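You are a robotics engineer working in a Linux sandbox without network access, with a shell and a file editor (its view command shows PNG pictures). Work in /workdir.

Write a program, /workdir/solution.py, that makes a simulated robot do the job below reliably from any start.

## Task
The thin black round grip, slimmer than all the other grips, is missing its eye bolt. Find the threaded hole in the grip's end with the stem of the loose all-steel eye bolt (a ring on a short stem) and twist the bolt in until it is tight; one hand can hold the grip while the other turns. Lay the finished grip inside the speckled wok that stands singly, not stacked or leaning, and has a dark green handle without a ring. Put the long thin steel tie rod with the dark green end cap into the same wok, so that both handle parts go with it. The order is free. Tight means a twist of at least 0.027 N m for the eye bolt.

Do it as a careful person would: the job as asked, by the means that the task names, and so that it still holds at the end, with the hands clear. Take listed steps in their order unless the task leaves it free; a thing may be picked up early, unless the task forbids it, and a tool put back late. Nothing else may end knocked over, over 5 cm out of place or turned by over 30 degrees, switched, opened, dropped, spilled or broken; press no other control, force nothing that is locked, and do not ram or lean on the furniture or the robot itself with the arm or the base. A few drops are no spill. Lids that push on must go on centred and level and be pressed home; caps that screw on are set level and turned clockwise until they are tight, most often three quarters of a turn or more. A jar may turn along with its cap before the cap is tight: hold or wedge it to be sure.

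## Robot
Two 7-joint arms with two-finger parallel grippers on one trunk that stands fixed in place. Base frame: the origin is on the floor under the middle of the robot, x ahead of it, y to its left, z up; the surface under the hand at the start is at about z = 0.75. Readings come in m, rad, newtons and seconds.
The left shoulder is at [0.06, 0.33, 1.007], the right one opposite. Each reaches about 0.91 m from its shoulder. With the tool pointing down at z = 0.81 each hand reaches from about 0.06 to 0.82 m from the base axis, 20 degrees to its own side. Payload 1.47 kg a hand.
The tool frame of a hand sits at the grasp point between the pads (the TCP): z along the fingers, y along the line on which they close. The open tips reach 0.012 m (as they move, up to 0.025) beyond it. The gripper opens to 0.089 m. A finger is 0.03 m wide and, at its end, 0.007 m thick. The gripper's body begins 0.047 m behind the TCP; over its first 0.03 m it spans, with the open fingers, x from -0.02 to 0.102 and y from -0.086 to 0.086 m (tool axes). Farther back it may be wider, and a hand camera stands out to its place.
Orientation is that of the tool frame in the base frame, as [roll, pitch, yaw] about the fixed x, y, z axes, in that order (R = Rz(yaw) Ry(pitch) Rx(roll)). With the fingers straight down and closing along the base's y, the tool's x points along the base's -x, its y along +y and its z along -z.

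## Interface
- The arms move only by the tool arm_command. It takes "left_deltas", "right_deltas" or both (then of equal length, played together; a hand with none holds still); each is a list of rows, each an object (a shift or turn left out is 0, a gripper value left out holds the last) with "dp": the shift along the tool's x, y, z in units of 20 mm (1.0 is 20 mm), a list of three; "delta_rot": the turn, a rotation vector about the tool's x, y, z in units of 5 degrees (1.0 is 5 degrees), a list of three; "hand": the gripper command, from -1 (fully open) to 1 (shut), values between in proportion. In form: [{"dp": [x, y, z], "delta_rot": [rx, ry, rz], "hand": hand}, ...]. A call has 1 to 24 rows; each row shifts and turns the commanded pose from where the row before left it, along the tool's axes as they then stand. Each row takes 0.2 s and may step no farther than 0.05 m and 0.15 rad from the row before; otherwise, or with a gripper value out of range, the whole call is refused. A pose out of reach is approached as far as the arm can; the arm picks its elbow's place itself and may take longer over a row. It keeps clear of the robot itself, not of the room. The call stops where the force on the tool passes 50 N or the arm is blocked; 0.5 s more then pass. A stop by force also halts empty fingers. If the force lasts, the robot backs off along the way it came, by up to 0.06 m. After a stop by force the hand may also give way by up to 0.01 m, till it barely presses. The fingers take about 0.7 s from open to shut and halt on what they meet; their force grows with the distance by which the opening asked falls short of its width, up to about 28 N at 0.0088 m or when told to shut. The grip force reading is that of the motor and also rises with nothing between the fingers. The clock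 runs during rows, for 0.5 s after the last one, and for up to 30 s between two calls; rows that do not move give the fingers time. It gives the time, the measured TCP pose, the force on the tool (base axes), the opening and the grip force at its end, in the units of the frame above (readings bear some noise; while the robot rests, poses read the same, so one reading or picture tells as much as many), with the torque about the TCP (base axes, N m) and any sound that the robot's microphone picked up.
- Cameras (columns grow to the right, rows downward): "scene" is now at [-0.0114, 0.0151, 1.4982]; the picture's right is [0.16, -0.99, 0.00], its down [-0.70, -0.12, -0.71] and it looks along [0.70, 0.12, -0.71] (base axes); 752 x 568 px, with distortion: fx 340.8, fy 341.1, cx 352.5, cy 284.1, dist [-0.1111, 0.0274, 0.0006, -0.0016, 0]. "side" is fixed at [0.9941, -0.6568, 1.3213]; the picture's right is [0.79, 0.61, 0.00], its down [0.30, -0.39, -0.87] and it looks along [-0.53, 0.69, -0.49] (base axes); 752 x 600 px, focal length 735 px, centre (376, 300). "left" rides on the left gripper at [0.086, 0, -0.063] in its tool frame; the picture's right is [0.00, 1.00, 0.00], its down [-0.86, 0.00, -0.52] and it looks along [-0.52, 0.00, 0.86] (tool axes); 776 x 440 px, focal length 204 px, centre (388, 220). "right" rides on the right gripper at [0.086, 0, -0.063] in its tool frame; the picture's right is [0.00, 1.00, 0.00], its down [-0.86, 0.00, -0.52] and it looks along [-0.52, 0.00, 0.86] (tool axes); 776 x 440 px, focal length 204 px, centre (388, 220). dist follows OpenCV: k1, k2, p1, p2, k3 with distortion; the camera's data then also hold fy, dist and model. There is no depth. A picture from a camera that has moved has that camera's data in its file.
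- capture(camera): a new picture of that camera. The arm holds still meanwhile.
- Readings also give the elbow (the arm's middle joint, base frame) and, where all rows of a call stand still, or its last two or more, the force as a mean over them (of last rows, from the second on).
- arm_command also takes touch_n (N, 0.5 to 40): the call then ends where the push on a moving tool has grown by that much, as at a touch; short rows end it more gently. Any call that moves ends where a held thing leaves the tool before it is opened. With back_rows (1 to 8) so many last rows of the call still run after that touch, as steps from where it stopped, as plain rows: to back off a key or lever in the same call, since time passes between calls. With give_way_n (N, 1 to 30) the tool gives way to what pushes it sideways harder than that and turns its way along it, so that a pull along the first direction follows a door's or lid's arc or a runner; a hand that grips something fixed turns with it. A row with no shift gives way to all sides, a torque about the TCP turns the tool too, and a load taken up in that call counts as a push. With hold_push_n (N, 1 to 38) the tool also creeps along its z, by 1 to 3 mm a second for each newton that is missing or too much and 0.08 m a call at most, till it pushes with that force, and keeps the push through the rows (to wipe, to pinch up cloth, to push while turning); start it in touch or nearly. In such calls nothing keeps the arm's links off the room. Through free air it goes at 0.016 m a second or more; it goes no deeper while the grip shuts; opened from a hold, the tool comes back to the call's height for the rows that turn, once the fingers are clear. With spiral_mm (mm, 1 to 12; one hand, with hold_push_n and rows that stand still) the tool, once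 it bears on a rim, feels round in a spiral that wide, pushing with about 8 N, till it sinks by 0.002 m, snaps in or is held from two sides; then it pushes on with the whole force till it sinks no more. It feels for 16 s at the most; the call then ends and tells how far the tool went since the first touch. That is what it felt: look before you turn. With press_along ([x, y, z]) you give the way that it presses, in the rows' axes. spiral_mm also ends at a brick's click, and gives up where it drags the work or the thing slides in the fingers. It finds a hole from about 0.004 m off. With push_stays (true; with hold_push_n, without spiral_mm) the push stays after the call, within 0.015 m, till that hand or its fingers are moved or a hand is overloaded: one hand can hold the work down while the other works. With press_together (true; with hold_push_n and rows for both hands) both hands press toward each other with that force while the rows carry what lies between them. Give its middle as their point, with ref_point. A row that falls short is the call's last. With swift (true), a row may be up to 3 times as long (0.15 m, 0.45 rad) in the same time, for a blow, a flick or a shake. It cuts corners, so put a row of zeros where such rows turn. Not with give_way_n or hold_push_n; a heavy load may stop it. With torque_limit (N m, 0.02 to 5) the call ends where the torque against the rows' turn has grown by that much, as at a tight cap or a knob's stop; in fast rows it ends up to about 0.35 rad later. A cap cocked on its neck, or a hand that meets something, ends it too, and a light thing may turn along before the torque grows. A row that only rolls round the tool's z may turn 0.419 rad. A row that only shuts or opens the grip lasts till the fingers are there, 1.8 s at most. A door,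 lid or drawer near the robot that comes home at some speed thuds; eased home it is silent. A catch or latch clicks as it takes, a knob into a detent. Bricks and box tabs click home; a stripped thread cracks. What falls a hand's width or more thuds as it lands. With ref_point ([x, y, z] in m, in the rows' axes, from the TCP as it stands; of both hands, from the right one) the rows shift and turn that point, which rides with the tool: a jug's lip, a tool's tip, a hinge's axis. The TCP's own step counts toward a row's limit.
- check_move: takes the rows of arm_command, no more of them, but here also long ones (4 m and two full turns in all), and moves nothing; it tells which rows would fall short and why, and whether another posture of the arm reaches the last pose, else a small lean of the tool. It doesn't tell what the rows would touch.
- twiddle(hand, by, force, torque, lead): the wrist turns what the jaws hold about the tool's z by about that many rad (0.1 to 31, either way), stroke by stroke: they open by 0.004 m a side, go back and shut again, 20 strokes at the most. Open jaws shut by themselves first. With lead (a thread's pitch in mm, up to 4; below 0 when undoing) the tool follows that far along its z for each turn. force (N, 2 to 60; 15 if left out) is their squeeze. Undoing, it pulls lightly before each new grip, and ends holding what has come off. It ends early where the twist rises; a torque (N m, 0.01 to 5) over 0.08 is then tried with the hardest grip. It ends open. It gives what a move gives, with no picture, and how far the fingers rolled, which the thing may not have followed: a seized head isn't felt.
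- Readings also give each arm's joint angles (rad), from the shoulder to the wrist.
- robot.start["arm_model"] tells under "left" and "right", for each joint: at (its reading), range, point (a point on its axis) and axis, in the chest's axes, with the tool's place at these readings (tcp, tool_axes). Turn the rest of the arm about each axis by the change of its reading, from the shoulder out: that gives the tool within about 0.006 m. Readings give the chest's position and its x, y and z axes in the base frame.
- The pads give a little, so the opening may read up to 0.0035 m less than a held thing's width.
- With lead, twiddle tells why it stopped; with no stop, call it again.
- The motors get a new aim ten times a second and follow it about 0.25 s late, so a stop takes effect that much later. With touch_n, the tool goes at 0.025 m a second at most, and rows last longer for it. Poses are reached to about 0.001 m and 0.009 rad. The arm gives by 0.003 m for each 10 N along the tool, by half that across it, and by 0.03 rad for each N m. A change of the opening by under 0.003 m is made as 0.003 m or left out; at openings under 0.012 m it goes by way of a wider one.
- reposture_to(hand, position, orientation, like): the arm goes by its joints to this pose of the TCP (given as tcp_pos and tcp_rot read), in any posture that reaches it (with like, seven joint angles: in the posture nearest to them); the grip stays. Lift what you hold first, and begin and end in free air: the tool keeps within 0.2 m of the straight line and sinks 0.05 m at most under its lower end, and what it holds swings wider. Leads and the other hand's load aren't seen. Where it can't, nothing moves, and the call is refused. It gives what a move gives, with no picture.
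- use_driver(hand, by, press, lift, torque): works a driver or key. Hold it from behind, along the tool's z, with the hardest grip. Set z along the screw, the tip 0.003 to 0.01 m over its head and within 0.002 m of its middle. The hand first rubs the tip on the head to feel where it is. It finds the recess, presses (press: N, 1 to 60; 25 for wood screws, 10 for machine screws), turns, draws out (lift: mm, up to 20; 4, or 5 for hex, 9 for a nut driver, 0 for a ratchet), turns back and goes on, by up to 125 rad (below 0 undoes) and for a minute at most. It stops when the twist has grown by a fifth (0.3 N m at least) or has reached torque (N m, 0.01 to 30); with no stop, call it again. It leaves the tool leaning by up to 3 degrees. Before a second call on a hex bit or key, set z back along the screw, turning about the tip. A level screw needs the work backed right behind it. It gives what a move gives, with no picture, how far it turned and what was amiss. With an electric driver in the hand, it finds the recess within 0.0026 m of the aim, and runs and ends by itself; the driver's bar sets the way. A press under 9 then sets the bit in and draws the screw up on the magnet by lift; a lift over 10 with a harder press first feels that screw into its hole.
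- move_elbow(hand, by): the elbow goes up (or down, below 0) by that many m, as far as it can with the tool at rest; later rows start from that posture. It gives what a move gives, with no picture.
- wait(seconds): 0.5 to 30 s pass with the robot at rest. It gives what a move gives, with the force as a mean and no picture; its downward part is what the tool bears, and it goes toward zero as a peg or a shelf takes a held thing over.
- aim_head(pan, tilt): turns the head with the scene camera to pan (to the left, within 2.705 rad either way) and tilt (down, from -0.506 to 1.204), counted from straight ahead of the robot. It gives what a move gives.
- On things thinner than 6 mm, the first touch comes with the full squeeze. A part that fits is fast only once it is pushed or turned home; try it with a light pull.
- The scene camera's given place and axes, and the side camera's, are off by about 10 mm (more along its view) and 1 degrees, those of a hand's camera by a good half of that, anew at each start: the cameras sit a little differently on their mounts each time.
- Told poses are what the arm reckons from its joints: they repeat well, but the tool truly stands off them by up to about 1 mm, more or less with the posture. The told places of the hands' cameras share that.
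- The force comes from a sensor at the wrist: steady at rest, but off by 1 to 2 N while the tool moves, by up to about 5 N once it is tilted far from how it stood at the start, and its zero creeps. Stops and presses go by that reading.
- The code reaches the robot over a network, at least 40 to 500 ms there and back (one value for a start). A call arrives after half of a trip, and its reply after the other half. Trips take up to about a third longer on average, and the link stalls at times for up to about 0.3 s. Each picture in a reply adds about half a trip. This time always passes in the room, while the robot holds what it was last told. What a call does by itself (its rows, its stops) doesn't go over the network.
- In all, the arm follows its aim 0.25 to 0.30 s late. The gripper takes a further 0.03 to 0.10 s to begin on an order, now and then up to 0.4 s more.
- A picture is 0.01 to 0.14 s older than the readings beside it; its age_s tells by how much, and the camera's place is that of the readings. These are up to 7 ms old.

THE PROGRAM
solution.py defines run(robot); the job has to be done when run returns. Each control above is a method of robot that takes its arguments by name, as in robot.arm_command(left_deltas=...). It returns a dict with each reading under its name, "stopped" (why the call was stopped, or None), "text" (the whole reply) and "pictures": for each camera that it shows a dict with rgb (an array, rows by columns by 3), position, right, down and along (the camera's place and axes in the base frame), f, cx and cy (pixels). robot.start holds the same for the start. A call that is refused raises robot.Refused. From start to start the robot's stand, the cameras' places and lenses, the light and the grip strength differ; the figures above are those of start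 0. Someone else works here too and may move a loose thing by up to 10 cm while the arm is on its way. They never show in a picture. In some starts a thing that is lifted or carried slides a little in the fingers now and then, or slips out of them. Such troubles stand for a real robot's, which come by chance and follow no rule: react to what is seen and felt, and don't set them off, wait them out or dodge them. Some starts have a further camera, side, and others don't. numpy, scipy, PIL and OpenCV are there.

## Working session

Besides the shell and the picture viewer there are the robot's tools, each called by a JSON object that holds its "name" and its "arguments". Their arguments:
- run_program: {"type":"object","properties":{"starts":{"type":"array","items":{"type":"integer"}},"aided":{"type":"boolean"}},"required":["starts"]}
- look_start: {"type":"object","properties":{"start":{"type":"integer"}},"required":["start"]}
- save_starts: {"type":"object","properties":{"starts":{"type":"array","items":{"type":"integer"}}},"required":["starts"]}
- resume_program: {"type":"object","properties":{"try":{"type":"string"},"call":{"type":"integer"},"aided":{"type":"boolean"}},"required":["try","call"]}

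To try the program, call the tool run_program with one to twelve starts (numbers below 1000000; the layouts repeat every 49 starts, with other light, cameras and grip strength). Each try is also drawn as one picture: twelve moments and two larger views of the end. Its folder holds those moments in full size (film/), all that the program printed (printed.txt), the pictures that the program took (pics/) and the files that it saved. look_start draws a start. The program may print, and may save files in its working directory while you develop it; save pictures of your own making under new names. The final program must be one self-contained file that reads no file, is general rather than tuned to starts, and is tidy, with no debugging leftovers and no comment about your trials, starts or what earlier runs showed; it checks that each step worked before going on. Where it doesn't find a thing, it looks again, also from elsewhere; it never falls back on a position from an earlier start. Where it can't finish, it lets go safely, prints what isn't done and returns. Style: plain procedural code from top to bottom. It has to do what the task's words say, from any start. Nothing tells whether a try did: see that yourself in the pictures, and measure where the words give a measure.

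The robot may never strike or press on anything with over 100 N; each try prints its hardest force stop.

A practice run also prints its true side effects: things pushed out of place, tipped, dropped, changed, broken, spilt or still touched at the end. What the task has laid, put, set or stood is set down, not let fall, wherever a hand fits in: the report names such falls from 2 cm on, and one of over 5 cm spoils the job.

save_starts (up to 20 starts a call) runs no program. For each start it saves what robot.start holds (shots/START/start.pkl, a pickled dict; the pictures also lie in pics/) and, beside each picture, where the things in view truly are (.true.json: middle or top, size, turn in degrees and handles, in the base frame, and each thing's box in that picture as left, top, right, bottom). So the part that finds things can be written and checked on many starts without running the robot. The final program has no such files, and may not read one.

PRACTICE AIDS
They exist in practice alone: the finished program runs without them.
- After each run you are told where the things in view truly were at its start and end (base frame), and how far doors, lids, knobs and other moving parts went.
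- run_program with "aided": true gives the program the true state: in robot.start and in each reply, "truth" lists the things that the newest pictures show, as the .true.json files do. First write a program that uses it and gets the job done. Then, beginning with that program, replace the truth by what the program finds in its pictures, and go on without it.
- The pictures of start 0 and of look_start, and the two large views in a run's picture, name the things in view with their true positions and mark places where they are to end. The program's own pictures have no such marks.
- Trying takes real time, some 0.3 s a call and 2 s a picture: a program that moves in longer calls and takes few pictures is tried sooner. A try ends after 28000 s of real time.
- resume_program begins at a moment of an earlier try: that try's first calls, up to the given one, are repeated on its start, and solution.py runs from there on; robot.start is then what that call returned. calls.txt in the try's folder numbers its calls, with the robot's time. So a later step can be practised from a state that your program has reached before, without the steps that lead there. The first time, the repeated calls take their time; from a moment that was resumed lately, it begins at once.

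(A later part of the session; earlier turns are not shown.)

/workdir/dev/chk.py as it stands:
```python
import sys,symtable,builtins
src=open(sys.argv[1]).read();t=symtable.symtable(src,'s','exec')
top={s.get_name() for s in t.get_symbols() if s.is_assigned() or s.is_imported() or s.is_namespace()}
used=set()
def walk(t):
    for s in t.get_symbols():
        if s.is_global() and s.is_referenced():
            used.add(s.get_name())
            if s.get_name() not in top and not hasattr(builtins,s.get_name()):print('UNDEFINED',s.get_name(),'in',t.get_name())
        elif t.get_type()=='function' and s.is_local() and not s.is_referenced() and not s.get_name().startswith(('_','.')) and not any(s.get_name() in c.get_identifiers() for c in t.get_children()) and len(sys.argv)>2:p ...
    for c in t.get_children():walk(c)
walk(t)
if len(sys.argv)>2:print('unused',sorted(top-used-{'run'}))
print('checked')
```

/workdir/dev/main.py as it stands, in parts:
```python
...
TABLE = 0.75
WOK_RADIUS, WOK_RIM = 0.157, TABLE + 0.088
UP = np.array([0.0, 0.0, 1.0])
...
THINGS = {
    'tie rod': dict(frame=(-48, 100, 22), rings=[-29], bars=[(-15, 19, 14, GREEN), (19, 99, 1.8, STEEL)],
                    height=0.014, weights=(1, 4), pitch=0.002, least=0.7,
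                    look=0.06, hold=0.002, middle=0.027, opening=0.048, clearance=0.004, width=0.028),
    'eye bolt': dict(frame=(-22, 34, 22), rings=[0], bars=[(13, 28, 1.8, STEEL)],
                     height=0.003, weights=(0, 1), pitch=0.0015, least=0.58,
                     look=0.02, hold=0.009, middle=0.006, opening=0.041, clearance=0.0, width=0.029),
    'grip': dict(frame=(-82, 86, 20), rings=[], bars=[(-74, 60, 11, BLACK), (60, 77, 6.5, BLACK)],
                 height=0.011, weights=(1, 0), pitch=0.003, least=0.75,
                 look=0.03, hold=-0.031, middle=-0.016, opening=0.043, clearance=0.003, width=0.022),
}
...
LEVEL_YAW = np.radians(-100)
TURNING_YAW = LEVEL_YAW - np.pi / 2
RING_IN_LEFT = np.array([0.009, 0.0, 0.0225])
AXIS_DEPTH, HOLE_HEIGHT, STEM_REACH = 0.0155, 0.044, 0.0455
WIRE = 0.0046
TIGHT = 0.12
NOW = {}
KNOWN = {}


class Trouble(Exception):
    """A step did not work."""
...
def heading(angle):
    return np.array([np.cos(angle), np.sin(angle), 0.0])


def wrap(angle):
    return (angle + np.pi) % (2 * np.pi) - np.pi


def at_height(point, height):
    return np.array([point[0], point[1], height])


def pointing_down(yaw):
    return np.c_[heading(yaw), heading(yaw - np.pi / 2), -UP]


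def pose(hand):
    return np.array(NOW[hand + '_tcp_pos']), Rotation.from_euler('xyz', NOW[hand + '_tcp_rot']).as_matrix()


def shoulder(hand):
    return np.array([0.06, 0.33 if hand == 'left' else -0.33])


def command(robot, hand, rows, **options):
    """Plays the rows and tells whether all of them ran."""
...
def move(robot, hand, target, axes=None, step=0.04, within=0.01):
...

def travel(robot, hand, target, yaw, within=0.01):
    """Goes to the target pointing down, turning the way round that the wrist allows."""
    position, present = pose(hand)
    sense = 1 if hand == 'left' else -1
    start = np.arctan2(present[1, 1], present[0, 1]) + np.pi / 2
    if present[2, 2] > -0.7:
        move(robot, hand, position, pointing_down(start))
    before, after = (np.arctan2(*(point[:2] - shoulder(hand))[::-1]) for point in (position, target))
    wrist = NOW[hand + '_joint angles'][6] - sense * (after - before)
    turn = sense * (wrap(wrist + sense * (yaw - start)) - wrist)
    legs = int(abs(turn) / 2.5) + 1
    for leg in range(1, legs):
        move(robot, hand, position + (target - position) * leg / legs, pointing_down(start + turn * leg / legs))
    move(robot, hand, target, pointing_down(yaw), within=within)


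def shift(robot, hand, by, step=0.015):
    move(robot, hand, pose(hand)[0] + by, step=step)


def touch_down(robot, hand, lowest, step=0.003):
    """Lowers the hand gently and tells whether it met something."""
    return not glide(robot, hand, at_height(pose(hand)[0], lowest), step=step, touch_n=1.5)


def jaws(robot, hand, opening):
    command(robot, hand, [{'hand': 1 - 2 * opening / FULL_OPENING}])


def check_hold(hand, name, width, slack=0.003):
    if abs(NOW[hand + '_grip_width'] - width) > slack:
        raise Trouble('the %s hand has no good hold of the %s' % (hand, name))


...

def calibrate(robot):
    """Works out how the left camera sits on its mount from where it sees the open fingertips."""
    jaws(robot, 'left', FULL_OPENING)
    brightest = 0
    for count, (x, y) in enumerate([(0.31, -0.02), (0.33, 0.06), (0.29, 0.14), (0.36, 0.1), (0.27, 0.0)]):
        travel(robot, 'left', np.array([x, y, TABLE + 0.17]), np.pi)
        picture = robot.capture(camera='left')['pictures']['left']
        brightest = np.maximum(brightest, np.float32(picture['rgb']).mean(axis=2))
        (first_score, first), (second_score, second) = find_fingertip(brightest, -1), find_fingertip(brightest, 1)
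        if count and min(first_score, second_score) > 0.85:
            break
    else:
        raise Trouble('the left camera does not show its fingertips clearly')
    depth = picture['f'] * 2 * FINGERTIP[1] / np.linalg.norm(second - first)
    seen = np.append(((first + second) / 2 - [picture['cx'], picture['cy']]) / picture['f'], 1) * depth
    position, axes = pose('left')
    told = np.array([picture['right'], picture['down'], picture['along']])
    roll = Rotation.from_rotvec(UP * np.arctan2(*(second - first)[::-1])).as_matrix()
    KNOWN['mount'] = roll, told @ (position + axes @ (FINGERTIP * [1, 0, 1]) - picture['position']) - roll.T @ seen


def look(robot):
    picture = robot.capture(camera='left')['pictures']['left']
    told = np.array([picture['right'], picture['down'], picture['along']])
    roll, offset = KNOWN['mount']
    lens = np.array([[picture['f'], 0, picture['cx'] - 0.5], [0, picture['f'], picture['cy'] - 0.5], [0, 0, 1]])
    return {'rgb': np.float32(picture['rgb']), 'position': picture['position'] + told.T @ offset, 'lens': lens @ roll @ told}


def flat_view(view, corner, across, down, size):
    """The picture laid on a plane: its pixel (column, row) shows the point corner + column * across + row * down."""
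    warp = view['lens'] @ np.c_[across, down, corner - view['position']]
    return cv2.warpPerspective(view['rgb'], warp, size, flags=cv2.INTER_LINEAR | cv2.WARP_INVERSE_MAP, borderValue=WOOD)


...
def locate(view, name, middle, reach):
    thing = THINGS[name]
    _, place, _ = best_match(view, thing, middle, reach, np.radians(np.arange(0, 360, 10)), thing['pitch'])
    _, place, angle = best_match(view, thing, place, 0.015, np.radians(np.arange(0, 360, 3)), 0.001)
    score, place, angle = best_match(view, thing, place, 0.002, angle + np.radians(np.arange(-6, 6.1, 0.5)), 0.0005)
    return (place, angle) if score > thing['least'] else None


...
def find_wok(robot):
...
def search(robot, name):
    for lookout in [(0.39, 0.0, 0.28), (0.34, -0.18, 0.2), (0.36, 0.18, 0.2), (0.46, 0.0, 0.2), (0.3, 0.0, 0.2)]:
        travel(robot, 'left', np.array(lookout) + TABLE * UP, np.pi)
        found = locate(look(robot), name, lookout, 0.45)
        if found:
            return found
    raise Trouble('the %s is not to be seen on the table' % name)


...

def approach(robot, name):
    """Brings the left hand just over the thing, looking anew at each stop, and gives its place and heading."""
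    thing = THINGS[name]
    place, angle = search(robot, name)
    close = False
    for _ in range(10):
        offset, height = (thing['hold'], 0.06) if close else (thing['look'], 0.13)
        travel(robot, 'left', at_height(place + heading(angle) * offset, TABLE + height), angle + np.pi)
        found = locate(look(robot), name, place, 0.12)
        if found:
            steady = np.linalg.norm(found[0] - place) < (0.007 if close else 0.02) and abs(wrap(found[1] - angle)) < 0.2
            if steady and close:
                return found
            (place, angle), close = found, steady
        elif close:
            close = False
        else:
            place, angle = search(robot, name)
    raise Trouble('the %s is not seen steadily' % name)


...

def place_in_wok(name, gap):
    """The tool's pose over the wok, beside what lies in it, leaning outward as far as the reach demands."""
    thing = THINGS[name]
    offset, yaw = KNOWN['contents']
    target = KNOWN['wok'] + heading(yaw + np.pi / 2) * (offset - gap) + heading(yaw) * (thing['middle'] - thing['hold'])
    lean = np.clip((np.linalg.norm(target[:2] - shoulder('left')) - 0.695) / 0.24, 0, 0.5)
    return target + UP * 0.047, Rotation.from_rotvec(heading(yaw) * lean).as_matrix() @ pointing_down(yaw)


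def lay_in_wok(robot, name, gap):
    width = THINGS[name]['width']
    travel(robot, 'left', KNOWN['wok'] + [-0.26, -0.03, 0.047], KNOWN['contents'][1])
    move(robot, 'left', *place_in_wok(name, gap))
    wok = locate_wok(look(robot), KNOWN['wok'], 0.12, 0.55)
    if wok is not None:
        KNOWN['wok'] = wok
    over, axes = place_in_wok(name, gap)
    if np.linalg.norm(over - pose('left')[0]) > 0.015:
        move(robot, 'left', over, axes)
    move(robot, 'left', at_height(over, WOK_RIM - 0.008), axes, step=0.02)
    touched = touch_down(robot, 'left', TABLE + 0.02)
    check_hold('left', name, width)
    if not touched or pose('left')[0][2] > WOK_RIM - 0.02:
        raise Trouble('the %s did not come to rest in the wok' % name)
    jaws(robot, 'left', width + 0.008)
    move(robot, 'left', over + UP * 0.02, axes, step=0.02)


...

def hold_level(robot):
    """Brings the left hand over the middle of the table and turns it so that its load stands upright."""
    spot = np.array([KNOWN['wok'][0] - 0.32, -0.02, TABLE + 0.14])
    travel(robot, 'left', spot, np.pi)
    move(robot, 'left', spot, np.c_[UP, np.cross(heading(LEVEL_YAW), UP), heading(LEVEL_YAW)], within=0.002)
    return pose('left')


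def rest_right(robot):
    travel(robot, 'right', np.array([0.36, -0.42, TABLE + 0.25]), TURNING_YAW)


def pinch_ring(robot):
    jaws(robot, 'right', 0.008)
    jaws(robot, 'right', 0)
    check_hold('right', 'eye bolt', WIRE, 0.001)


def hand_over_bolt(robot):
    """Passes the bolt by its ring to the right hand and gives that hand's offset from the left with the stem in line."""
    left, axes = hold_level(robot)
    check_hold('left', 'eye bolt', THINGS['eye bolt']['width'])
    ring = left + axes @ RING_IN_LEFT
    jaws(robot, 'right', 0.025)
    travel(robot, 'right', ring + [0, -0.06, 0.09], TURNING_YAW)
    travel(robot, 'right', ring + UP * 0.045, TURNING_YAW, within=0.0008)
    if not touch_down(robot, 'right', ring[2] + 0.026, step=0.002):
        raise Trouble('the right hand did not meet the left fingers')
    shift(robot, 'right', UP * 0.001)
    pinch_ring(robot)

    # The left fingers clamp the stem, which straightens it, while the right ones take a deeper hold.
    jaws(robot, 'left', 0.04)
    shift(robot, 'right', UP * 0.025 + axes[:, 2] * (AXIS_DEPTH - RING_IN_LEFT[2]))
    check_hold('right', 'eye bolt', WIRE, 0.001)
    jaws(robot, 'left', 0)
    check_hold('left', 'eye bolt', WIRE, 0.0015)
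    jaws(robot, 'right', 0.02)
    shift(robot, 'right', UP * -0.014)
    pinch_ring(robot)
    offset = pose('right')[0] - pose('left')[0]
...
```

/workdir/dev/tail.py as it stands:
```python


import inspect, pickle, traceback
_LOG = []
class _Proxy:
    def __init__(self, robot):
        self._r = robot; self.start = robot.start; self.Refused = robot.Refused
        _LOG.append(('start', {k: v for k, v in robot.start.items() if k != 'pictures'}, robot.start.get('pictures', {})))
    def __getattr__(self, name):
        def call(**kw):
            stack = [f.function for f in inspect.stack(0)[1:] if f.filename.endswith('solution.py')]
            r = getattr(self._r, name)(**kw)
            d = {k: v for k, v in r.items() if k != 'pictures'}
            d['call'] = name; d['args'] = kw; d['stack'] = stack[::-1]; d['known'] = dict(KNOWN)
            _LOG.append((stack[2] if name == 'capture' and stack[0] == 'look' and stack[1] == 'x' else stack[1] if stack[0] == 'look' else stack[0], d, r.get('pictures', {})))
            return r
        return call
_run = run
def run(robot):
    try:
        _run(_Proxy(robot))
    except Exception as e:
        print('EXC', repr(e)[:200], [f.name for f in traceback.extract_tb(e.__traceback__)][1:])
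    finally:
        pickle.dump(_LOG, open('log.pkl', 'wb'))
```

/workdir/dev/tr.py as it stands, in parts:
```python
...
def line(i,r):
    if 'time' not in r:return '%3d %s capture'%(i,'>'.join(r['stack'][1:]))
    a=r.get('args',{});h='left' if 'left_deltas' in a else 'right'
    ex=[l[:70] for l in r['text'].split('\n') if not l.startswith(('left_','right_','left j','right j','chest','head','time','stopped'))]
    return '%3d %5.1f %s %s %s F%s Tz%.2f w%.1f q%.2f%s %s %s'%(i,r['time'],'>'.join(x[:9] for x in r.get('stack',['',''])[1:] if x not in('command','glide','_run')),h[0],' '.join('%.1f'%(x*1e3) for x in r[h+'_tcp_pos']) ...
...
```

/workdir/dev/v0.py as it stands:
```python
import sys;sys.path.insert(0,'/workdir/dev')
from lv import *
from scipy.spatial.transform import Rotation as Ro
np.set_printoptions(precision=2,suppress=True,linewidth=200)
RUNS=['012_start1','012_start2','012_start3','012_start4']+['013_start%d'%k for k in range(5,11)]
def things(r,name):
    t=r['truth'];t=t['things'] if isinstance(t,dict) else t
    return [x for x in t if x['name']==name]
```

```bash
cd /workdir && python3 - <<'E'
s=open('dev/main.py').read()
def rep(a,b):
    global s
    assert s.count(a)==1,(s.count(a),a)
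    s=s.replace(a,b)
rep("clearance=0.004, width=0.028)","clearance=0.004, width=0.028, berth=0.02)")
rep("clearance=0.0, width=0.029)","clearance=0.0, width=0.029, berth=-0.03)")
rep("clearance=0.003, width=0.022)","clearance=0.003, width=0.022, berth=0.08)")
rep("KNOWN = {}\n","KNOWN = {}\nHELD = {}\nSIDE = {'left': 1, 'right': -1}\n")
rep("""def shoulder(hand):
    return np.array([0.06, 0.33 if hand == 'left' else -0.33])
""","""def from_shoulder(hand, point):
    \"\"\"The level distance and the bearing of a point from that hand's shoulder.\"\"\"
    ahead, aside = point[0] - 0.06, point[1] - 0.33 * SIDE[hand]
    return np.hypot(ahead, aside), np.arctan2(aside, ahead)
""")
a=s.index("def travel(");b=s.index("def shift(")
s=s[:a]+'''def travel(robot, hand, target, yaw=None, within=0.01):
    """Goes to the target pointing down, turning the way round that the wrist allows."""
    position, present = pose(hand)
    side, bearing = SIDE[hand], from_shoulder(hand, target)[1]
    if yaw is None:
        yaw = np.pi + side * max(0, side * bearing + 0.4)
    start = np.arctan2(present[1, 1], present[0, 1]) + np.pi / 2
    if present[2, 2] > -0.7:
        move(robot, hand, position, pointing_down(start))
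    wrist = NOW[hand + '_joint angles'][6] - side * (bearing - from_shoulder(hand, position)[1])
    turn = side * (wrap(wrist + side * (yaw - start)) - wrist)
    legs = int(abs(turn) / 2.5) + 1
    for leg in range(1, legs):
        move(robot, hand, position + (target - position) * leg / legs, pointing_down(start + turn * leg / legs))
    move(robot, hand, target, pointing_down(yaw), within=within)


def park(robot, hand):
    travel(robot, hand, np.array([0.32, 0.48 * SIDE[hand], TABLE + 0.27]))


def make_room(robot, y):
    """Takes the right hand aside, low over the table, if the left one could not work at y otherwise."""
    if pose('right')[0][1] > y - 0.19:
        travel(robot, 'right', np.array([KNOWN['wok'][0] - 0.34, y - 0.22, TABLE + 0.11]))


'''+s[b:]
rep("""def check_hold(hand, name, width, slack=0.003):
    if abs(NOW[hand + '_grip_width'] - width) > slack:
        raise Trouble('the %s hand has no good hold of the %s' % (hand, name))
""","""def release(robot, hand, opening):
    HELD.pop(hand, None)
    jaws(robot, hand, opening)


def holds(hand):
    return hand in HELD and NOW[hand + '_grip_width'] > 0.002


def check_hold(hand, width, slack=0.003):
    if abs(NOW[hand + '_grip_width'] - width) > slack:
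        raise Trouble('the %s hand has no good hold of the %s' % (hand, HELD[hand]))


def clasp(robot, hand, name, width, slack=0.003):
    if width < 0.008:
        jaws(robot, hand, 0.008)
    jaws(robot, hand, 0)
    HELD[hand] = name
    check_hold(hand, width, slack)
""")
a=s.index("def calibrate(");b=s.index("def flat_view(")
t=s[a:b].replace("calibrate(robot)","calibrate(robot, hand)").replace("look(robot)","look(robot, hand='left')").replace("'left', FULL","hand, FULL").replace("travel(robot, 'left', np.array([x, y, TABLE + 0.17]), np.pi)","travel(robot, hand, np.array([x, y * SIDE[hand], TABLE + 0.17]))").replace("camera='left')['pictures']['left']","camera=hand)['pictures'][hand]").replace("pose('left')","pose(hand)").replace("KNOWN['mount']","KNOWN[hand + ' mount']").replace("how the left camera","how a hand's camera").replace("'the left camera does not show its fingertips clearly'","'the %s camera does not show the fingertips clearly' % hand")
s=s[:a]+t+s[b:]
rep("""        travel(robot, 'left', np.array(lookout) + TABLE * UP, np.pi)
""","""        make_room(robot, lookout[1])
        travel(robot, 'left', np.array(lookout) + TABLE * UP)
""")
rep("(0.34, -0.18, 0.2), (0.36, 0.18, 0.2), (0.46, 0.0, 0.2), (0.3, 0.0, 0.2)]","(0.36, -0.22, 0.24), (0.36, 0.18, 0.2), (0.46, -0.08, 0.2), (0.3, -0.08, 0.2)]")
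a=s.index("def approach(");b=s.index("def place_in_wok(")
s=s[:a]+'''def approach(robot, hand, name, place, angle):
    """Brings the hand just over the thing, looking anew at each stop, and gives its place and heading."""
    thing = THINGS[name]
    close = False
    for _ in range(8):
        offset, height = (thing['hold'], 0.06) if close else (thing['look'], 0.13)
        target = at_height(place + heading(angle) * offset, TABLE + height)
        if hand == 'left':
            make_room(robot, target[1])
        travel(robot, hand, target, angle + np.pi)
        found = locate(look(robot, hand), name, place, 0.12)
        if found:
            steady = np.linalg.norm(found[0] - place) < (0.007 if close else 0.02) and abs(wrap(found[1] - angle)) < 0.2
            if steady and close:
                return found
            (place, angle), close = found, steady
        elif close:
            close = False
        else:
            break
    raise Trouble('the %s is not where it was seen' % name)


def grasp(robot, hand, name, found):
    thing = THINGS[name]
    jaws(robot, hand, 0.06)
    place, angle = approach(robot, hand, name, *found)
    jaws(robot, hand, thing['opening'])
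    travel(robot, hand, at_height(place + heading(angle) * thing['hold'], TABLE + 0.055), angle + np.pi, within=0.001)
    if not touch_down(robot, hand, TABLE + 0.015, step=0.002) or pose(hand)[0][2] > TABLE + 0.028:
        KNOWN['crowded'] = name
        raise Trouble('the fingers did not get down beside the %s' % name)
    if thing['clearance']:
        shift(robot, hand, UP * thing['clearance'])
    clasp(robot, hand, name, thing['width'])
    shift(robot, hand, UP * 0.04, step=0.01)
    check_hold(hand, thing['width'])


def set_down(robot, hand):
    """Lays what the hand holds on that thing's own place on the table."""
    thing = THINGS[HELD[hand]]
    berth = at_height(KNOWN['wok'] + [thing['hold'] - thing['middle'] - 0.33, thing['berth'], 0], TABLE + 0.09)
    travel(robot, hand, berth, np.pi)
    touch_down(robot, hand, TABLE + 0.02)
    release(robot, hand, thing['opening'])
    shift(robot, hand, UP * 0.08)


def pick(robot, name):
    """Takes the thing into the left hand; the right one first fetches it if it lies too far off."""
    found = search(robot, name)
    if from_shoulder('left', found[0])[0] > 0.675:
        park(robot, 'left')
        if holds('right'):
            set_down(robot, 'right')
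        if 'right mount' not in KNOWN:
            calibrate(robot, 'right')
        grasp(robot, 'right', name, found)
        set_down(robot, 'right')
        park(robot, 'right')
        found = search(robot, name)
    grasp(robot, 'left', name, found)


'''+s[b:]
rep("np.linalg.norm(target[:2] - shoulder('left'))","from_shoulder('left', target)[0]")
rep("    check_hold('left', name, width)\n","    check_hold('left', width)\n")
rep("    jaws(robot, 'left', width + 0.008)\n","    release(robot, 'left', width + 0.008)\n")
a=s.index("def hold_level(")
s=s[:a]+'''def hold_level(robot):
    """Brings the left hand over the middle of the table and turns it so that its load stands upright."""
    spot = np.array([KNOWN['wok'][0] - 0.32, -0.02, TABLE + 0.125])
    travel(robot, 'left', spot, np.pi)
    move(robot, 'left', spot, np.c_[UP, np.cross(heading(LEVEL_YAW), UP), heading(LEVEL_YAW)], within=0.002)
    check_hold('left', THINGS[HELD['left']]['width'])
    return pose('left')


def bring_right(robot, target):
    travel(robot, 'right', target + [0, -0.06, 0.02], TURNING_YAW)
    travel(robot, 'right', target, TURNING_YAW, within=0.0008)


def hand_over_bolt(robot):
    """Passes the bolt by its ring to the right hand and notes that hand's offset from the left with the stem in line."""
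    left, axes = hold_level(robot)
    ring = left + axes @ RING_IN_LEFT
    jaws(robot, 'right', 0.025)
    bring_right(robot, ring + UP * 0.048)
    if not touch_down(robot, 'right', ring[2] + 0.026, step=0.002):
        raise Trouble('the right hand did not meet the left fingers')
    shift(robot, 'right', UP * 0.001)
    clasp(robot, 'right', 'eye bolt', WIRE, 0.001)

    # The left fingers clamp the stem, which straightens it, while the right ones take a deeper hold.
    release(robot, 'left', 0.04)
    shift(robot, 'right', UP * 0.025 + axes[:, 2] * (AXIS_DEPTH - RING_IN_LEFT[2]))
    check_hold('right', WIRE, 0.001)
    clasp(robot, 'left', 'eye bolt', WIRE, 0.0015)
    release(robot, 'right', 0.02)
    shift(robot, 'right', UP * -0.014)
    clasp(robot, 'right', 'eye bolt', WIRE, 0.001)
    KNOWN['in line'] = pose('right')[0] - pose('left')[0]
    release(robot, 'left', 0.06)
    shift(robot, 'right', UP * 0.025)


def turn_right(robot, angle, degrees_a_row, **options):
    count = int(abs(np.degrees(angle)) / degrees_a_row) + 1
    return command(robot, 'right', [{'delta_rot': [0, 0, np.degrees(angle) / count / 5]}] * count, **options)


def start_thread(robot, over):
    """Feels the stem into the hole, turns it under a light push and pulls to learn whether the thread has caught."""
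    for spiral in (4, 7):
        travel(robot, 'right', over, TURNING_YAW, within=0.0008)
        check_hold('right', WIRE, 0.001)
        weight = NOW['right_force'][2]
        if not touch_down(robot, 'right', over[2] - 0.036, step=0.002):
            break
        command(robot, 'right', [{}] * 2, hold_push_n=6, spiral_mm=spiral)
        turn_right(robot, np.pi, 12, hold_push_n=4)
        depth = pose('right')[0][2]
        for _ in range(12):
            shift(robot, 'right', UP * 0.0015)
            if NOW['right_force'][2] < weight - 1.5:
                KNOWN['threaded'] = True
                return
            if pose('right')[0][2] > depth + 0.005:
                break
        move(robot, 'right', at_height(pose('right')[0], over[2]))
    del KNOWN['in line']
    raise Trouble('the thread did not catch')


def snug_up(robot, idle_twist):
    """Turns on in small steps and tells whether the bolt resists as a tight one does."""
    for _ in range(8):
        command(robot, 'right', [{'delta_rot': [0, 0, 0.6]}, {}, {}])
        if NOW['right_ft_torque'][2] > idle_twist + TIGHT:
            return True
    return False


def screw_in(robot, height):
    """Turns the bolt by half turns, centring the hand on the bolt by the side force of each."""
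    first_force = None
    for _ in range(20):
        last_force = np.array(NOW['right_force'])
        release(robot, 'right', 0.044)
        idle_force, idle_twist = np.array(NOW['right_force']), NOW['right_ft_torque'][2]
        mean_force = ((idle_force if first_force is None else first_force) + last_force) / 2 - idle_force
        move(robot, 'right', at_height(pose('right')[0] + np.clip(mean_force / 1400, -0.002, 0.002), height))
        if NOW['right_joint angles'][6] > 0.3:
            turn_right(robot, -np.pi, 22)
        clasp(robot, 'right', 'eye bolt', WIRE, 0.004)
        check_hold('left', THINGS['grip']['width'])
        first_force = np.array(NOW['right_force'])
        if not turn_right(robot, 1.0 - NOW['right_joint angles'][6], 8, torque_limit=0.06) and snug_up(robot, idle_twist):
            return
    raise Trouble('the bolt does not get tight')


# ------------------------------------------------------------------------------------------------------------ the job

def get_ready(robot):
    park(robot, 'right')
    calibrate(robot, 'left')
    find_wok(robot)


def put_tie_rod(robot):
    pick(robot, 'tie rod')
    lay_in_wok(robot, 'tie rod', 0.044)


def fit_bolt(robot):
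    if not holds('right') and 'threaded' not in KNOWN:
        if KNOWN.pop('crowded', None) == 'eye bolt':
            pick(robot, 'grip')
            set_down(robot, 'left')
        pick(robot, 'eye bolt')
        hand_over_bolt(robot)
    pick(robot, 'grip')
    left, _ = hold_level(robot)
    over = at_height(left + KNOWN['in line'], left[2] + HOLE_HEIGHT + STEM_REACH + 0.02)
    if 'threaded' in KNOWN:
        jaws(robot, 'right', 0.044)
        bring_right(robot, over + UP * 0.015)
    elif holds('right'):
        bring_right(robot, over)
        start_thread(robot, over)
    else:
        raise Trouble('the right hand no longer has the eye bolt')
    screw_in(robot, over[2] - 0.03)
    release(robot, 'right', 0.044)
    shift(robot, 'right', UP * 0.05)
    park(robot, 'right')


def put_grip(robot):
    if not holds('left'):
        pick(robot, 'grip')
    lay_in_wok(robot, 'grip', 0.074)


def recover(robot):
    """Parts the hands and lays down what they hold; only a bolt that is ready for the hole stays in the right hand."""
    if np.linalg.norm(pose('right')[0] - pose('left')[0]) < 0.15:
        if holds('right') and (HELD.get('left') == 'eye bolt' or 'threaded' in KNOWN):
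            release(robot, 'right', 0.044 if 'threaded' in KNOWN else 0.02)
        shift(robot, 'right', UP * 0.05)
        make_room(robot, pose('left')[0][1])
    position = pose('left')[0]
    if position[2] < WOK_RIM + 0.03:
        move(robot, 'left', at_height(position, WOK_RIM + 0.047), step=0.02)
    if holds('left'):
        set_down(robot, 'left')
    if holds('right') and 'in line' not in KNOWN:
        park(robot, 'left')
        set_down(robot, 'right')
    if not holds('right'):
        park(robot, 'right')
        if 'threaded' not in KNOWN:
            KNOWN.pop('in line', None)


def persist(robot, step, tries):
    for count in range(tries):
        try:
            if count:
                recover(robot)
            step(robot)
            return True
        except (Trouble, robot.Refused) as trouble:
            print('Setback:', trouble)
    return False


def withdraw(robot):
    if 'threaded' not in KNOWN:
        KNOWN.pop('in line', None)
    recover(robot)
    travel(robot, 'left', np.array([0.38, 0.2, TABLE + 0.3]))


def run(robot):
    NOW.update(robot.start)
    steps = [(get_ready, 2, 'finding the wok'), (put_tie_rod, 5, 'putting the tie rod into the wok'),
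             (fit_bolt, 8, 'screwing the eye bolt tight'), (put_grip, 5, 'laying the grip into the wok')]
    while steps and persist(robot, *steps[0][:2]):
        steps.pop(0)
    persist(robot, withdraw, 2)
    print('Not done: ' + ', '.join(step[2] for step in steps) if steps else 'All done.')
'''
open('dev/main.py','w').write(s)
E
cat dev/main.py dev/tail.py > solution.py; python3 dev/chk.py dev/main.py u; python3 dev/tr.py 016_start11 84 | cut -c1-230 | grep -v 'screw_in>jaws\|screw_in>move' | head -40;  python3 dev/tr.py 016_start11 138 | cut -c1-230
```

```text
unused []
checked
 84 164.0 run>start_thr>turn_righ r 413.9 -37.3 966.7 F[1.5 3.2 3.1] Tz0.01 w4.5 q0.87 bolt/l 56.2 -0.1 15.7 y170.0 t0 grip/l -33.8 0.6 15.4 y-10.0 t0 bolt/r -0.0 0.9 21.7 y170.0 t0  
 85 164.8 run>start_thr>shift>move r 413.7 -37.4 967.2 F[2.2 3.5 2.2] Tz0.00 w4.5 q0.87 bolt/l 57.0 -0.0 15.7 y170.0 t0 grip/l -33.0 0.4 16.2 y-10.0 t0 bolt/r 0.2 0.7 21.2 y170.0 t0  
 86 165.6 run>start_thr>shift>move r 413.5 -37.8 967.5 F[2.3 3.6 0.6] Tz0.00 w4.5 q0.87 bolt/l 56.5 -0.2 15.3 y170.0 t0 grip/l -33.5 0.2 15.7 y-10.0 t0 bolt/r 0.3 0.2 21.5 y170.0 t0  
 87 166.4 run>start_thr>shift>move r 414.2 -37.6 968.2 F[ 1.8  3.5 -0.8] Tz0.00 w4.5 q0.87 bolt/l 56.5 0.2 15.7 y170.0 t0 grip/l -33.5 0.6 15.9 y-10.0 t0 bolt/r -0.3 0.5 21.2 y170.0 t0  
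 88 167.2 run>start_thr>shift>move r 413.9 -38.0 968.7 F[ 2.   3.4 -1.6] Tz-0.01 w4.5 q0.87 bolt/l 57.0 -0.2 16.2 y170.0 t0 grip/l -34.0 0.3 16.5 y-10.0 t0 bolt/r 0.1 1.1 20.7 y170.0 t0  
 89 168.0 run>start_thr>shift>move r 413.7 -38.5 969.9 F[ 2.4  4.2 -3.2] Tz0.00 w4.5 q0.87 bolt/l 56.1 -0.3 15.5 y170.0 t0 grip/l -33.9 0.3 15.6 y-10.0 t0 bolt/r 0.2 0.5 21.9 y170.0 t0  
 92 173.2 run>screw_in>turn_righ r 413.4 -37.3 964.1 F[-0.3  0.7 -0.1] Tz0.00 w44.2 q-2.28 bolt/l 56.1 0.1 16.1 y170.0 t0 grip/l -33.9 -0.3 16.0 y-9.0 t0  
 94 179.8 run>screw_in>turn_righ r 414.5 -37.5 963.7 F[ 1.7  3.  -0.4] Tz0.01 w4.5 q1.00 bolt/l 56.0 0.5 16.4 y-18.0 t0 grip/l -33.0 -0.0 15.4 y-10.0 t0 bolt/r -1.4 1.1 18.7 y-18.0 t0  
 97 184.2 run>screw_in>turn_righ r 414.4 -35.8 962.8 F[-0.4  0.2 -0.3] Tz0.01 w44.2 q-2.14 bolt/l 56.3 -0.0 16.1 y-18.0 t0 grip/l -33.7 -0.4 15.9 y-9.0 t0  
 99 190.6 run>screw_in>turn_righ r 415.2 -35.8 962.7 F[ 2.   0.8 -0.4] Tz0.00 w4.5 q1.01 bolt/l 55.5 -0.3 16.0 y162.0 t0 grip/l -33.5 0.1 15.8 y-9.0 t0 bolt/r -0.2 0.3 17.7 y162.0 t0  
102 194.9 run>screw_in>turn_righ r 415.6 -34.8 963.1 F[-0.6  0.3 -0.4] Tz0.01 w44.2 q-2.15 bolt/l 55.2 -0.0 16.0 y162.0 t1 grip/l -33.8 -0.2 14.9 y-9.0 t1  
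104 201.3 run>screw_in>turn_righ r 415.2 -35.2 962.7 F[-1.6  0.4 -0.4] Tz-0.01 w4.5 q1.00 bolt/l 55.1 0.4 16.2 y-18.0 t0 grip/l -33.9 -0.0 15.5 y-9.0 t1 bolt/r -0.0 0.9 18.7 y-18.0 t0  
107 205.7 run>screw_in>turn_righ r 414.7 -33.9 963.2 F[-0.5  0.6 -0.7] Tz0.00 w44.2 q-2.15 bolt/l 55.1 -0.2 15.7 y-18.0 t1 grip/l -33.9 -0.2 15.4 y-9.0 t1  
109 212.1 run>screw_in>turn_righ r 415.7 -34.3 962.4 F[ 1.2 -1.9 -0.1] Tz0.01 w4.5 q1.01 bolt/l 54.3 -0.5 16.0 y162.0 t0 grip/l -33.7 0.0 16.4 y-9.0 t0 bolt/r -0.5 0.9 19.4 y162.0 t0  
112 216.5 run>screw_in>turn_righ r 415.1 -34.6 962.9 F[-0.7  0.5 -0.9] Tz0.00 w44.2 q-2.15 bolt/l 54.0 0.0 15.8 y162.0 t1 grip/l -34.0 -0.1 16.2 y-9.0 t1  
114 222.9 run>screw_in>turn_righ r 415.6 -35.2 962.4 F[ 1.2  0.6 -0.3] Tz-0.01 w4.5 q1.00 bolt/l 54.1 -0.2 15.7 y-18.0 t0 grip/l -33.8 0.5 16.5 y-10.0 t0 bolt/r -0.4 1.1 19.4 y-18.0 t0  
117 227.3 run>screw_in>turn_righ r 415.6 -33.7 962.1 F[-0.9  0.5 -0.4] Tz0.00 w44.2 q-2.14 bolt/l 54.0 0.2 14.8 y-18.0 t1 grip/l -34.0 -0.1 16.2 y-9.0 t1  
119 233.8 run>screw_in>turn_righ r 415.6 -34.4 961.8 F[-0.6  0.3 -0.8] Tz0.00 w4.5 q1.00 bolt/l 53.0 0.3 15.1 y162.0 t0 grip/l -34.0 -0.1 16.5 y-10.0 t1 bolt/r -0.5 0.8 19.8 y162.0 t0  
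122 238.3 run>screw_in>turn_righ r 416.0 -33.9 962.6 F[-0.5  0.6 -0.4] Tz0.00 w44.2 q-2.15 bolt/l 53.0 0.4 15.1 y162.0 t1 grip/l -34.0 0.6 16.0 y-9.0 t1  
124 245.3 run>screw_in>turn_righ r 415.2 -34.1 961.8 F[-0.9  0.7 -0.3] Tz0.00 w4.5 q1.01 bolt/l 53.3 0.3 15.1 y-18.0 t1 grip/l -33.7 -0.4 16.3 y-10.0 t1 bolt/r -0.1 0.9 19.8 y-18.0 t1  
127 249.6 run>screw_in>turn_righ r 415.2 -33.1 963.0 F[-0.3  0.6 -0.1] Tz0.00 w44.2 q-2.15 bolt/l 53.3 0.1 14.9 y-18.0 t1 grip/l -33.7 0.6 16.4 y-10.0 t1  
129 256.0 run>screw_in>turn_righ r 415.6 -33.6 962.0 F[ 1.2 -1.5 -0.4] Tz0.01 w4.5 q1.01 bolt/l 52.5 0.2 14.3 y162.0 t1 grip/l -33.5 0.3 16.6 y-10.0 t1 bolt/r -0.6 0.5 21.0 y162.0 t1  
132 260.4 run>screw_in>turn_righ r 415.3 -33.4 963.3 F[-0.5  0.5 -0.3] Tz-0.01 w44.2 q-2.15 bolt/l 52.4 0.2 14.8 y162.0 t1 grip/l -33.6 -0.0 15.9 y-10.0 t1  
134 267.2 run>screw_in>turn_righ r 415.9 -33.8 962.9 F[-0.2 -0.2 -0.3] Tz0.01 w4.5 q1.00 bolt/l 52.3 -0.4 13.8 y-18.0 t1 grip/l -33.7 0.7 16.4 y-10.0 t1 bolt/r -0.0 0.1 21.9 y-18.0 t1  
137 271.5 run>screw_in>turn_righ r 415.6 -33.1 962.7 F[-0.7  0.9 -0.8] Tz0.01 w44.2 q-2.15 bolt/l 52.1 0.3 14.0 y-18.0 t2 grip/l -33.9 -0.3 16.8 y-10.0 t2  
139 279.1 run>screw_in>turn_righ r 416.1 -33.3 962.6 F[ 0.9 -0.4 -0.3] Tz0.00 w4.5 q1.01 bolt/l 51.6 -0.4 14.2 y162.0 t1 grip/l -33.3 0.4 16.6 y-10.0 t1 bolt/r 0.0 0.7 21.6 y162.0 t1  
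142 284.1 run>screw_in>turn_righ r 416.0 -32.9 963.6 F[-0.5  0.8 -0.1] Tz0.00 w44.2 q-2.15 bolt/l 51.1 -0.4 14.1 y162.0 t2 grip/l -33.9 -0.3 16.1 y-10.0 t2  
144 291.3 run>screw_in>turn_righ r 415.9 -33.2 962.8 F[-0.5  0.8  0.1] Tz0.00 w4.5 q0.87 bolt/l 51.1 0.3 14.1 y-9.0 t1 grip/l -33.9 -0.1 16.1 y-10.0 t2 bolt/r -1.0 0.8 22.8 y-9.0 t1 row 23 (right hand): the torque grew by the amou
145 292.5 run>screw_in>snug_up r 416.1 -32.8 962.8 F[-1.5  0.  -0.2] Tz0.34 w4.8 q0.92 bolt/l 51.1 -0.5 14.2 y-11.0 t1 grip/l -33.8 -0.2 16.5 y-11.0 t1 bolt/r -0.1 1.0 22.8 y-11.0 t1  
147 295.1 run>screw_in>shift>move r 415.9 -33.1 1023.0 F[-0.4  0.4 -0.5] Tz0.01 w44.2 q0.90 bolt/l 51.4 0.1 14.3 y-11.0 t2 grip/l -33.6 -0.3 16.2 y-11.0 t2  
148 298.1 run>screw_in>rest_righ>travel>move r 387.9 -226.6 1010.7 F[ 0.1  0.6 -0.2] Tz0.03 w44.2 q1.98 bolt/l 51.5 0.4 14.3 y-11.0 t2 grip/l -33.5 -0.2 16.2 y-11.0 t2  
149 301.1 run>screw_in>rest_righ>travel>move r 360.1 -420.3 1000.9 F[-0.8  0.4 -0.3] Tz0.01 w44.2 q2.94 bolt/l 51.4 0.2 14.3 y-11.0 t2 grip/l -33.6 -0.2 16.2 y-11.0 t2  
150 304.1 run>lay_in_wo>travel>move l 418.9 -19.5 888.8 F[-0.1 -0.2 -0.5] Tz0.00 w22.1 q-0.97 bolt/l 51.3 -0.2 13.7 y-10.0 t88 grip/l -34.0 -0.1 15.9 y-10.0 t88  
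151 305.3 run>lay_in_wo>travel>move l 477.6 67.5 885.3 F[-0.1 -0.2 -0.2] Tz0.01 w22.1 q-1.00 bolt/l 51.5 0.5 14.2 y1.0 t88 grip/l -33.5 -0.1 16.4 y1.0 t88  
152 307.4 run>lay_in_wo>move l 679.6 82.4 885.2 F[ 0.  -0.4 -0.4] Tz0.01 w22.1 q-1.20 bolt/l 51.4 -0.2 14.3 y1.0 t88 grip/l -33.6 -0.1 16.1 y1.0 t88  
153 run>lay_in_wok>look capture
154 308.9 run>lay_in_wo>move l 679.8 81.7 829.9 F[-0.4 -0.3 -0.4] Tz0.00 w22.1 q-1.20 bolt/l 50.7 0.0 13.9 y1.0 t88 grip/l -33.3 -0.0 16.9 y1.0 t88  
155 311.9 run>lay_in_wo>touch_dow l 679.9 81.0 798.0 F[-0.1 -0.1 -0.3] Tz0.00 w22.1 q-1.20 bolt/l 51.0 0.1 14.0 y1.0 t88 grip/l -34.0 0.1 17.0 y1.0 t88 row 13 (left hand): the force on the tool changed b 
156 313.0 run>lay_in_wo>jaws l 680.0 80.9 797.9 F[0.1 0.  0.4] Tz-0.01 w30.1 q-1.20 bolt/l 52.0 -4.8 29.9 y4.0 t93 grip/l -33.0 -3.7 24.9 y4.0 t93  
157 314.8 run>lay_in_wo>move l 679.2 81.6 905.5 F[-0.1 -0.2  0.1] Tz0.00 w30.1 q-1.19  
138 272.7 run>screw_in>jaws r 415.6 -33.4 962.7 F[-0.8  0.5 -0.3] Tz-0.01 w4.5 q-2.14 bolt/l 52.3 0.3 14.0 y-18.0 t1 grip/l -33.7 -0.1 16.1 y-10.0 t1 bolt/r 0.3 -0.7 21.7 y-18.0 t1  
139 279.1 run>screw_in>turn_righ r 416.1 -33.3 962.6 F[ 0.9 -0.4 -0.3] Tz0.00 w4.5 q1.01 bolt/l 51.6 -0.4 14.2 y162.0 t1 grip/l -33.3 0.4 16.6 y-10.0 t1 bolt/r 0.0 0.7 21.6 y162.0 t1  
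140 280.9 run>screw_in>jaws r 416.1 -33.5 962.4 F[-0.7  1.  -0.3] Tz0.01 w44.2 q1.00 bolt/l 51.0 -0.3 14.1 y162.0 t2 grip/l -34.0 -0.3 16.1 y-10.0 t2  
141 281.7 run>screw_in>move r 415.6 -32.4 963.6 F[-0.3  0.9 -0.2] Tz0.00 w44.2 q1.00 bolt/l 51.1 0.6 14.3 y162.0 t2 grip/l -33.9 0.7 16.2 y-10.0 t2  
142 284.1 run>screw_in>turn_righ r 416.0 -32.9 963.6 F[-0.5  0.8 -0.1] Tz0.00 w44.2 q-2.15 bolt/l 51.1 -0.4 14.1 y162.0 t2 grip/l -33.9 -0.3 16.1 y-10.0 t2  
143 285.3 run>screw_in>jaws r 415.6 -32.7 963.4 F[-1.   0.5 -0.1] Tz0.00 w4.5 q-2.13 bolt/l 51.1 -0.4 14.0 y162.0 t1 grip/l -33.8 -0.1 16.3 y-10.0 t2 bolt/r -0.8 -1.0 23.4 y162.0 t1  
144 291.3 run>screw_in>turn_righ r 415.9 -33.2 962.8 F[-0.5  0.8  0.1] Tz0.00 w4.5 q0.87 bolt/l 51.1 0.3 14.1 y-9.0 t1 grip/l -33.9 -0.1 16.1 y-10.0 t2 bolt/r -1.0 0.8 22.8 y-9.0 t1 row 23 (right hand): the torque grew by the amou
145 292.5 run>screw_in>snug_up r 416.1 -32.8 962.8 F[-1.5  0.  -0.2] Tz0.34 w4.8 q0.92 bolt/l 51.1 -0.5 14.2 y-11.0 t1 grip/l -33.8 -0.2 16.5 y-11.0 t1 bolt/r -0.1 1.0 22.8 y-11.0 t1  
146 293.7 run>screw_in>jaws r 416.3 -33.0 962.7 F[-0.7  1.1 -0.2] Tz-0.01 w44.2 q0.92 bolt/l 51.1 0.5 14.3 y-11.0 t2 grip/l -33.9 -0.1 16.2 y-11.0 t2  
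147 295.1 run>screw_in>shift>move r 415.9 -33.1 1023.0 F[-0.4  0.4 -0.5] Tz0.01 w44.2 q0.90 bolt/l 51.4 0.1 14.3 y-11.0 t2 grip/l -33.6 -0.3 16.2 y-11.0 t2  
148 298.1 run>screw_in>rest_righ>travel>move r 387.9 -226.6 1010.7 F[ 0.1  0.6 -0.2] Tz0.03 w44.2 q1.98 bolt/l 51.5 0.4 14.3 y-11.0 t2 grip/l -33.5 -0.2 16.2 y-11.0 t2  
149 301.1 run>screw_in>rest_righ>travel>move r 360.1 -420.3 1000.9 F[-0.8  0.4 -0.3] Tz0.01 w44.2 q2.94 bolt/l 51.4 0.2 14.3 y-11.0 t2 grip/l -33.6 -0.2 16.2 y-11.0 t2  
150 304.1 run>lay_in_wo>travel>move l 418.9 -19.5 888.8 F[-0.1 -0.2 -0.5] Tz0.00 w22.1 q-0.97 bolt/l 51.3 -0.2 13.7 y-10.0 t88 grip/l -34.0 -0.1 15.9 y-10.0 t88  
151 305.3 run>lay_in_wo>travel>move l 477.6 67.5 885.3 F[-0.1 -0.2 -0.2] Tz0.01 w22.1 q-1.00 bolt/l 51.5 0.5 14.2 y1.0 t88 grip/l -33.5 -0.1 16.4 y1.0 t88  
152 307.4 run>lay_in_wo>move l 679.6 82.4 885.2 F[ 0.  -0.4 -0.4] Tz0.01 w22.1 q-1.20 bolt/l 51.4 -0.2 14.3 y1.0 t88 grip/l -33.6 -0.1 16.1 y1.0 t88  
153 run>lay_in_wok>look capture
154 308.9 run>lay_in_wo>move l 679.8 81.7 829.9 F[-0.4 -0.3 -0.4] Tz0.00 w22.1 q-1.20 bolt/l 50.7 0.0 13.9 y1.0 t88 grip/l -33.3 -0.0 16.9 y1.0 t88  
155 311.9 run>lay_in_wo>touch_dow l 679.9 81.0 798.0 F[-0.1 -0.1 -0.3] Tz0.00 w22.1 q-1.20 bolt/l 51.0 0.1 14.0 y1.0 t88 grip/l -34.0 0.1 17.0 y1.0 t88 row 13 (left hand): the force on the tool changed b 
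156 313.0 run>lay_in_wo>jaws l 680.0 80.9 797.9 F[0.1 0.  0.4] Tz-0.01 w30.1 q-1.20 bolt/l 52.0 -4.8 29.9 y4.0 t93 grip/l -33.0 -3.7 24.9 y4.0 t93  
157 314.8 run>lay_in_wo>move l 679.2 81.6 905.5 F[-0.1 -0.2  0.1] Tz0.00 w30.1 q-1.19  
158 317.9 run>travel>move l 380.1 149.2 1051.2 F[-0.2 -0.3  0.1] Tz-0.01 w30.1 q-2.65  
```

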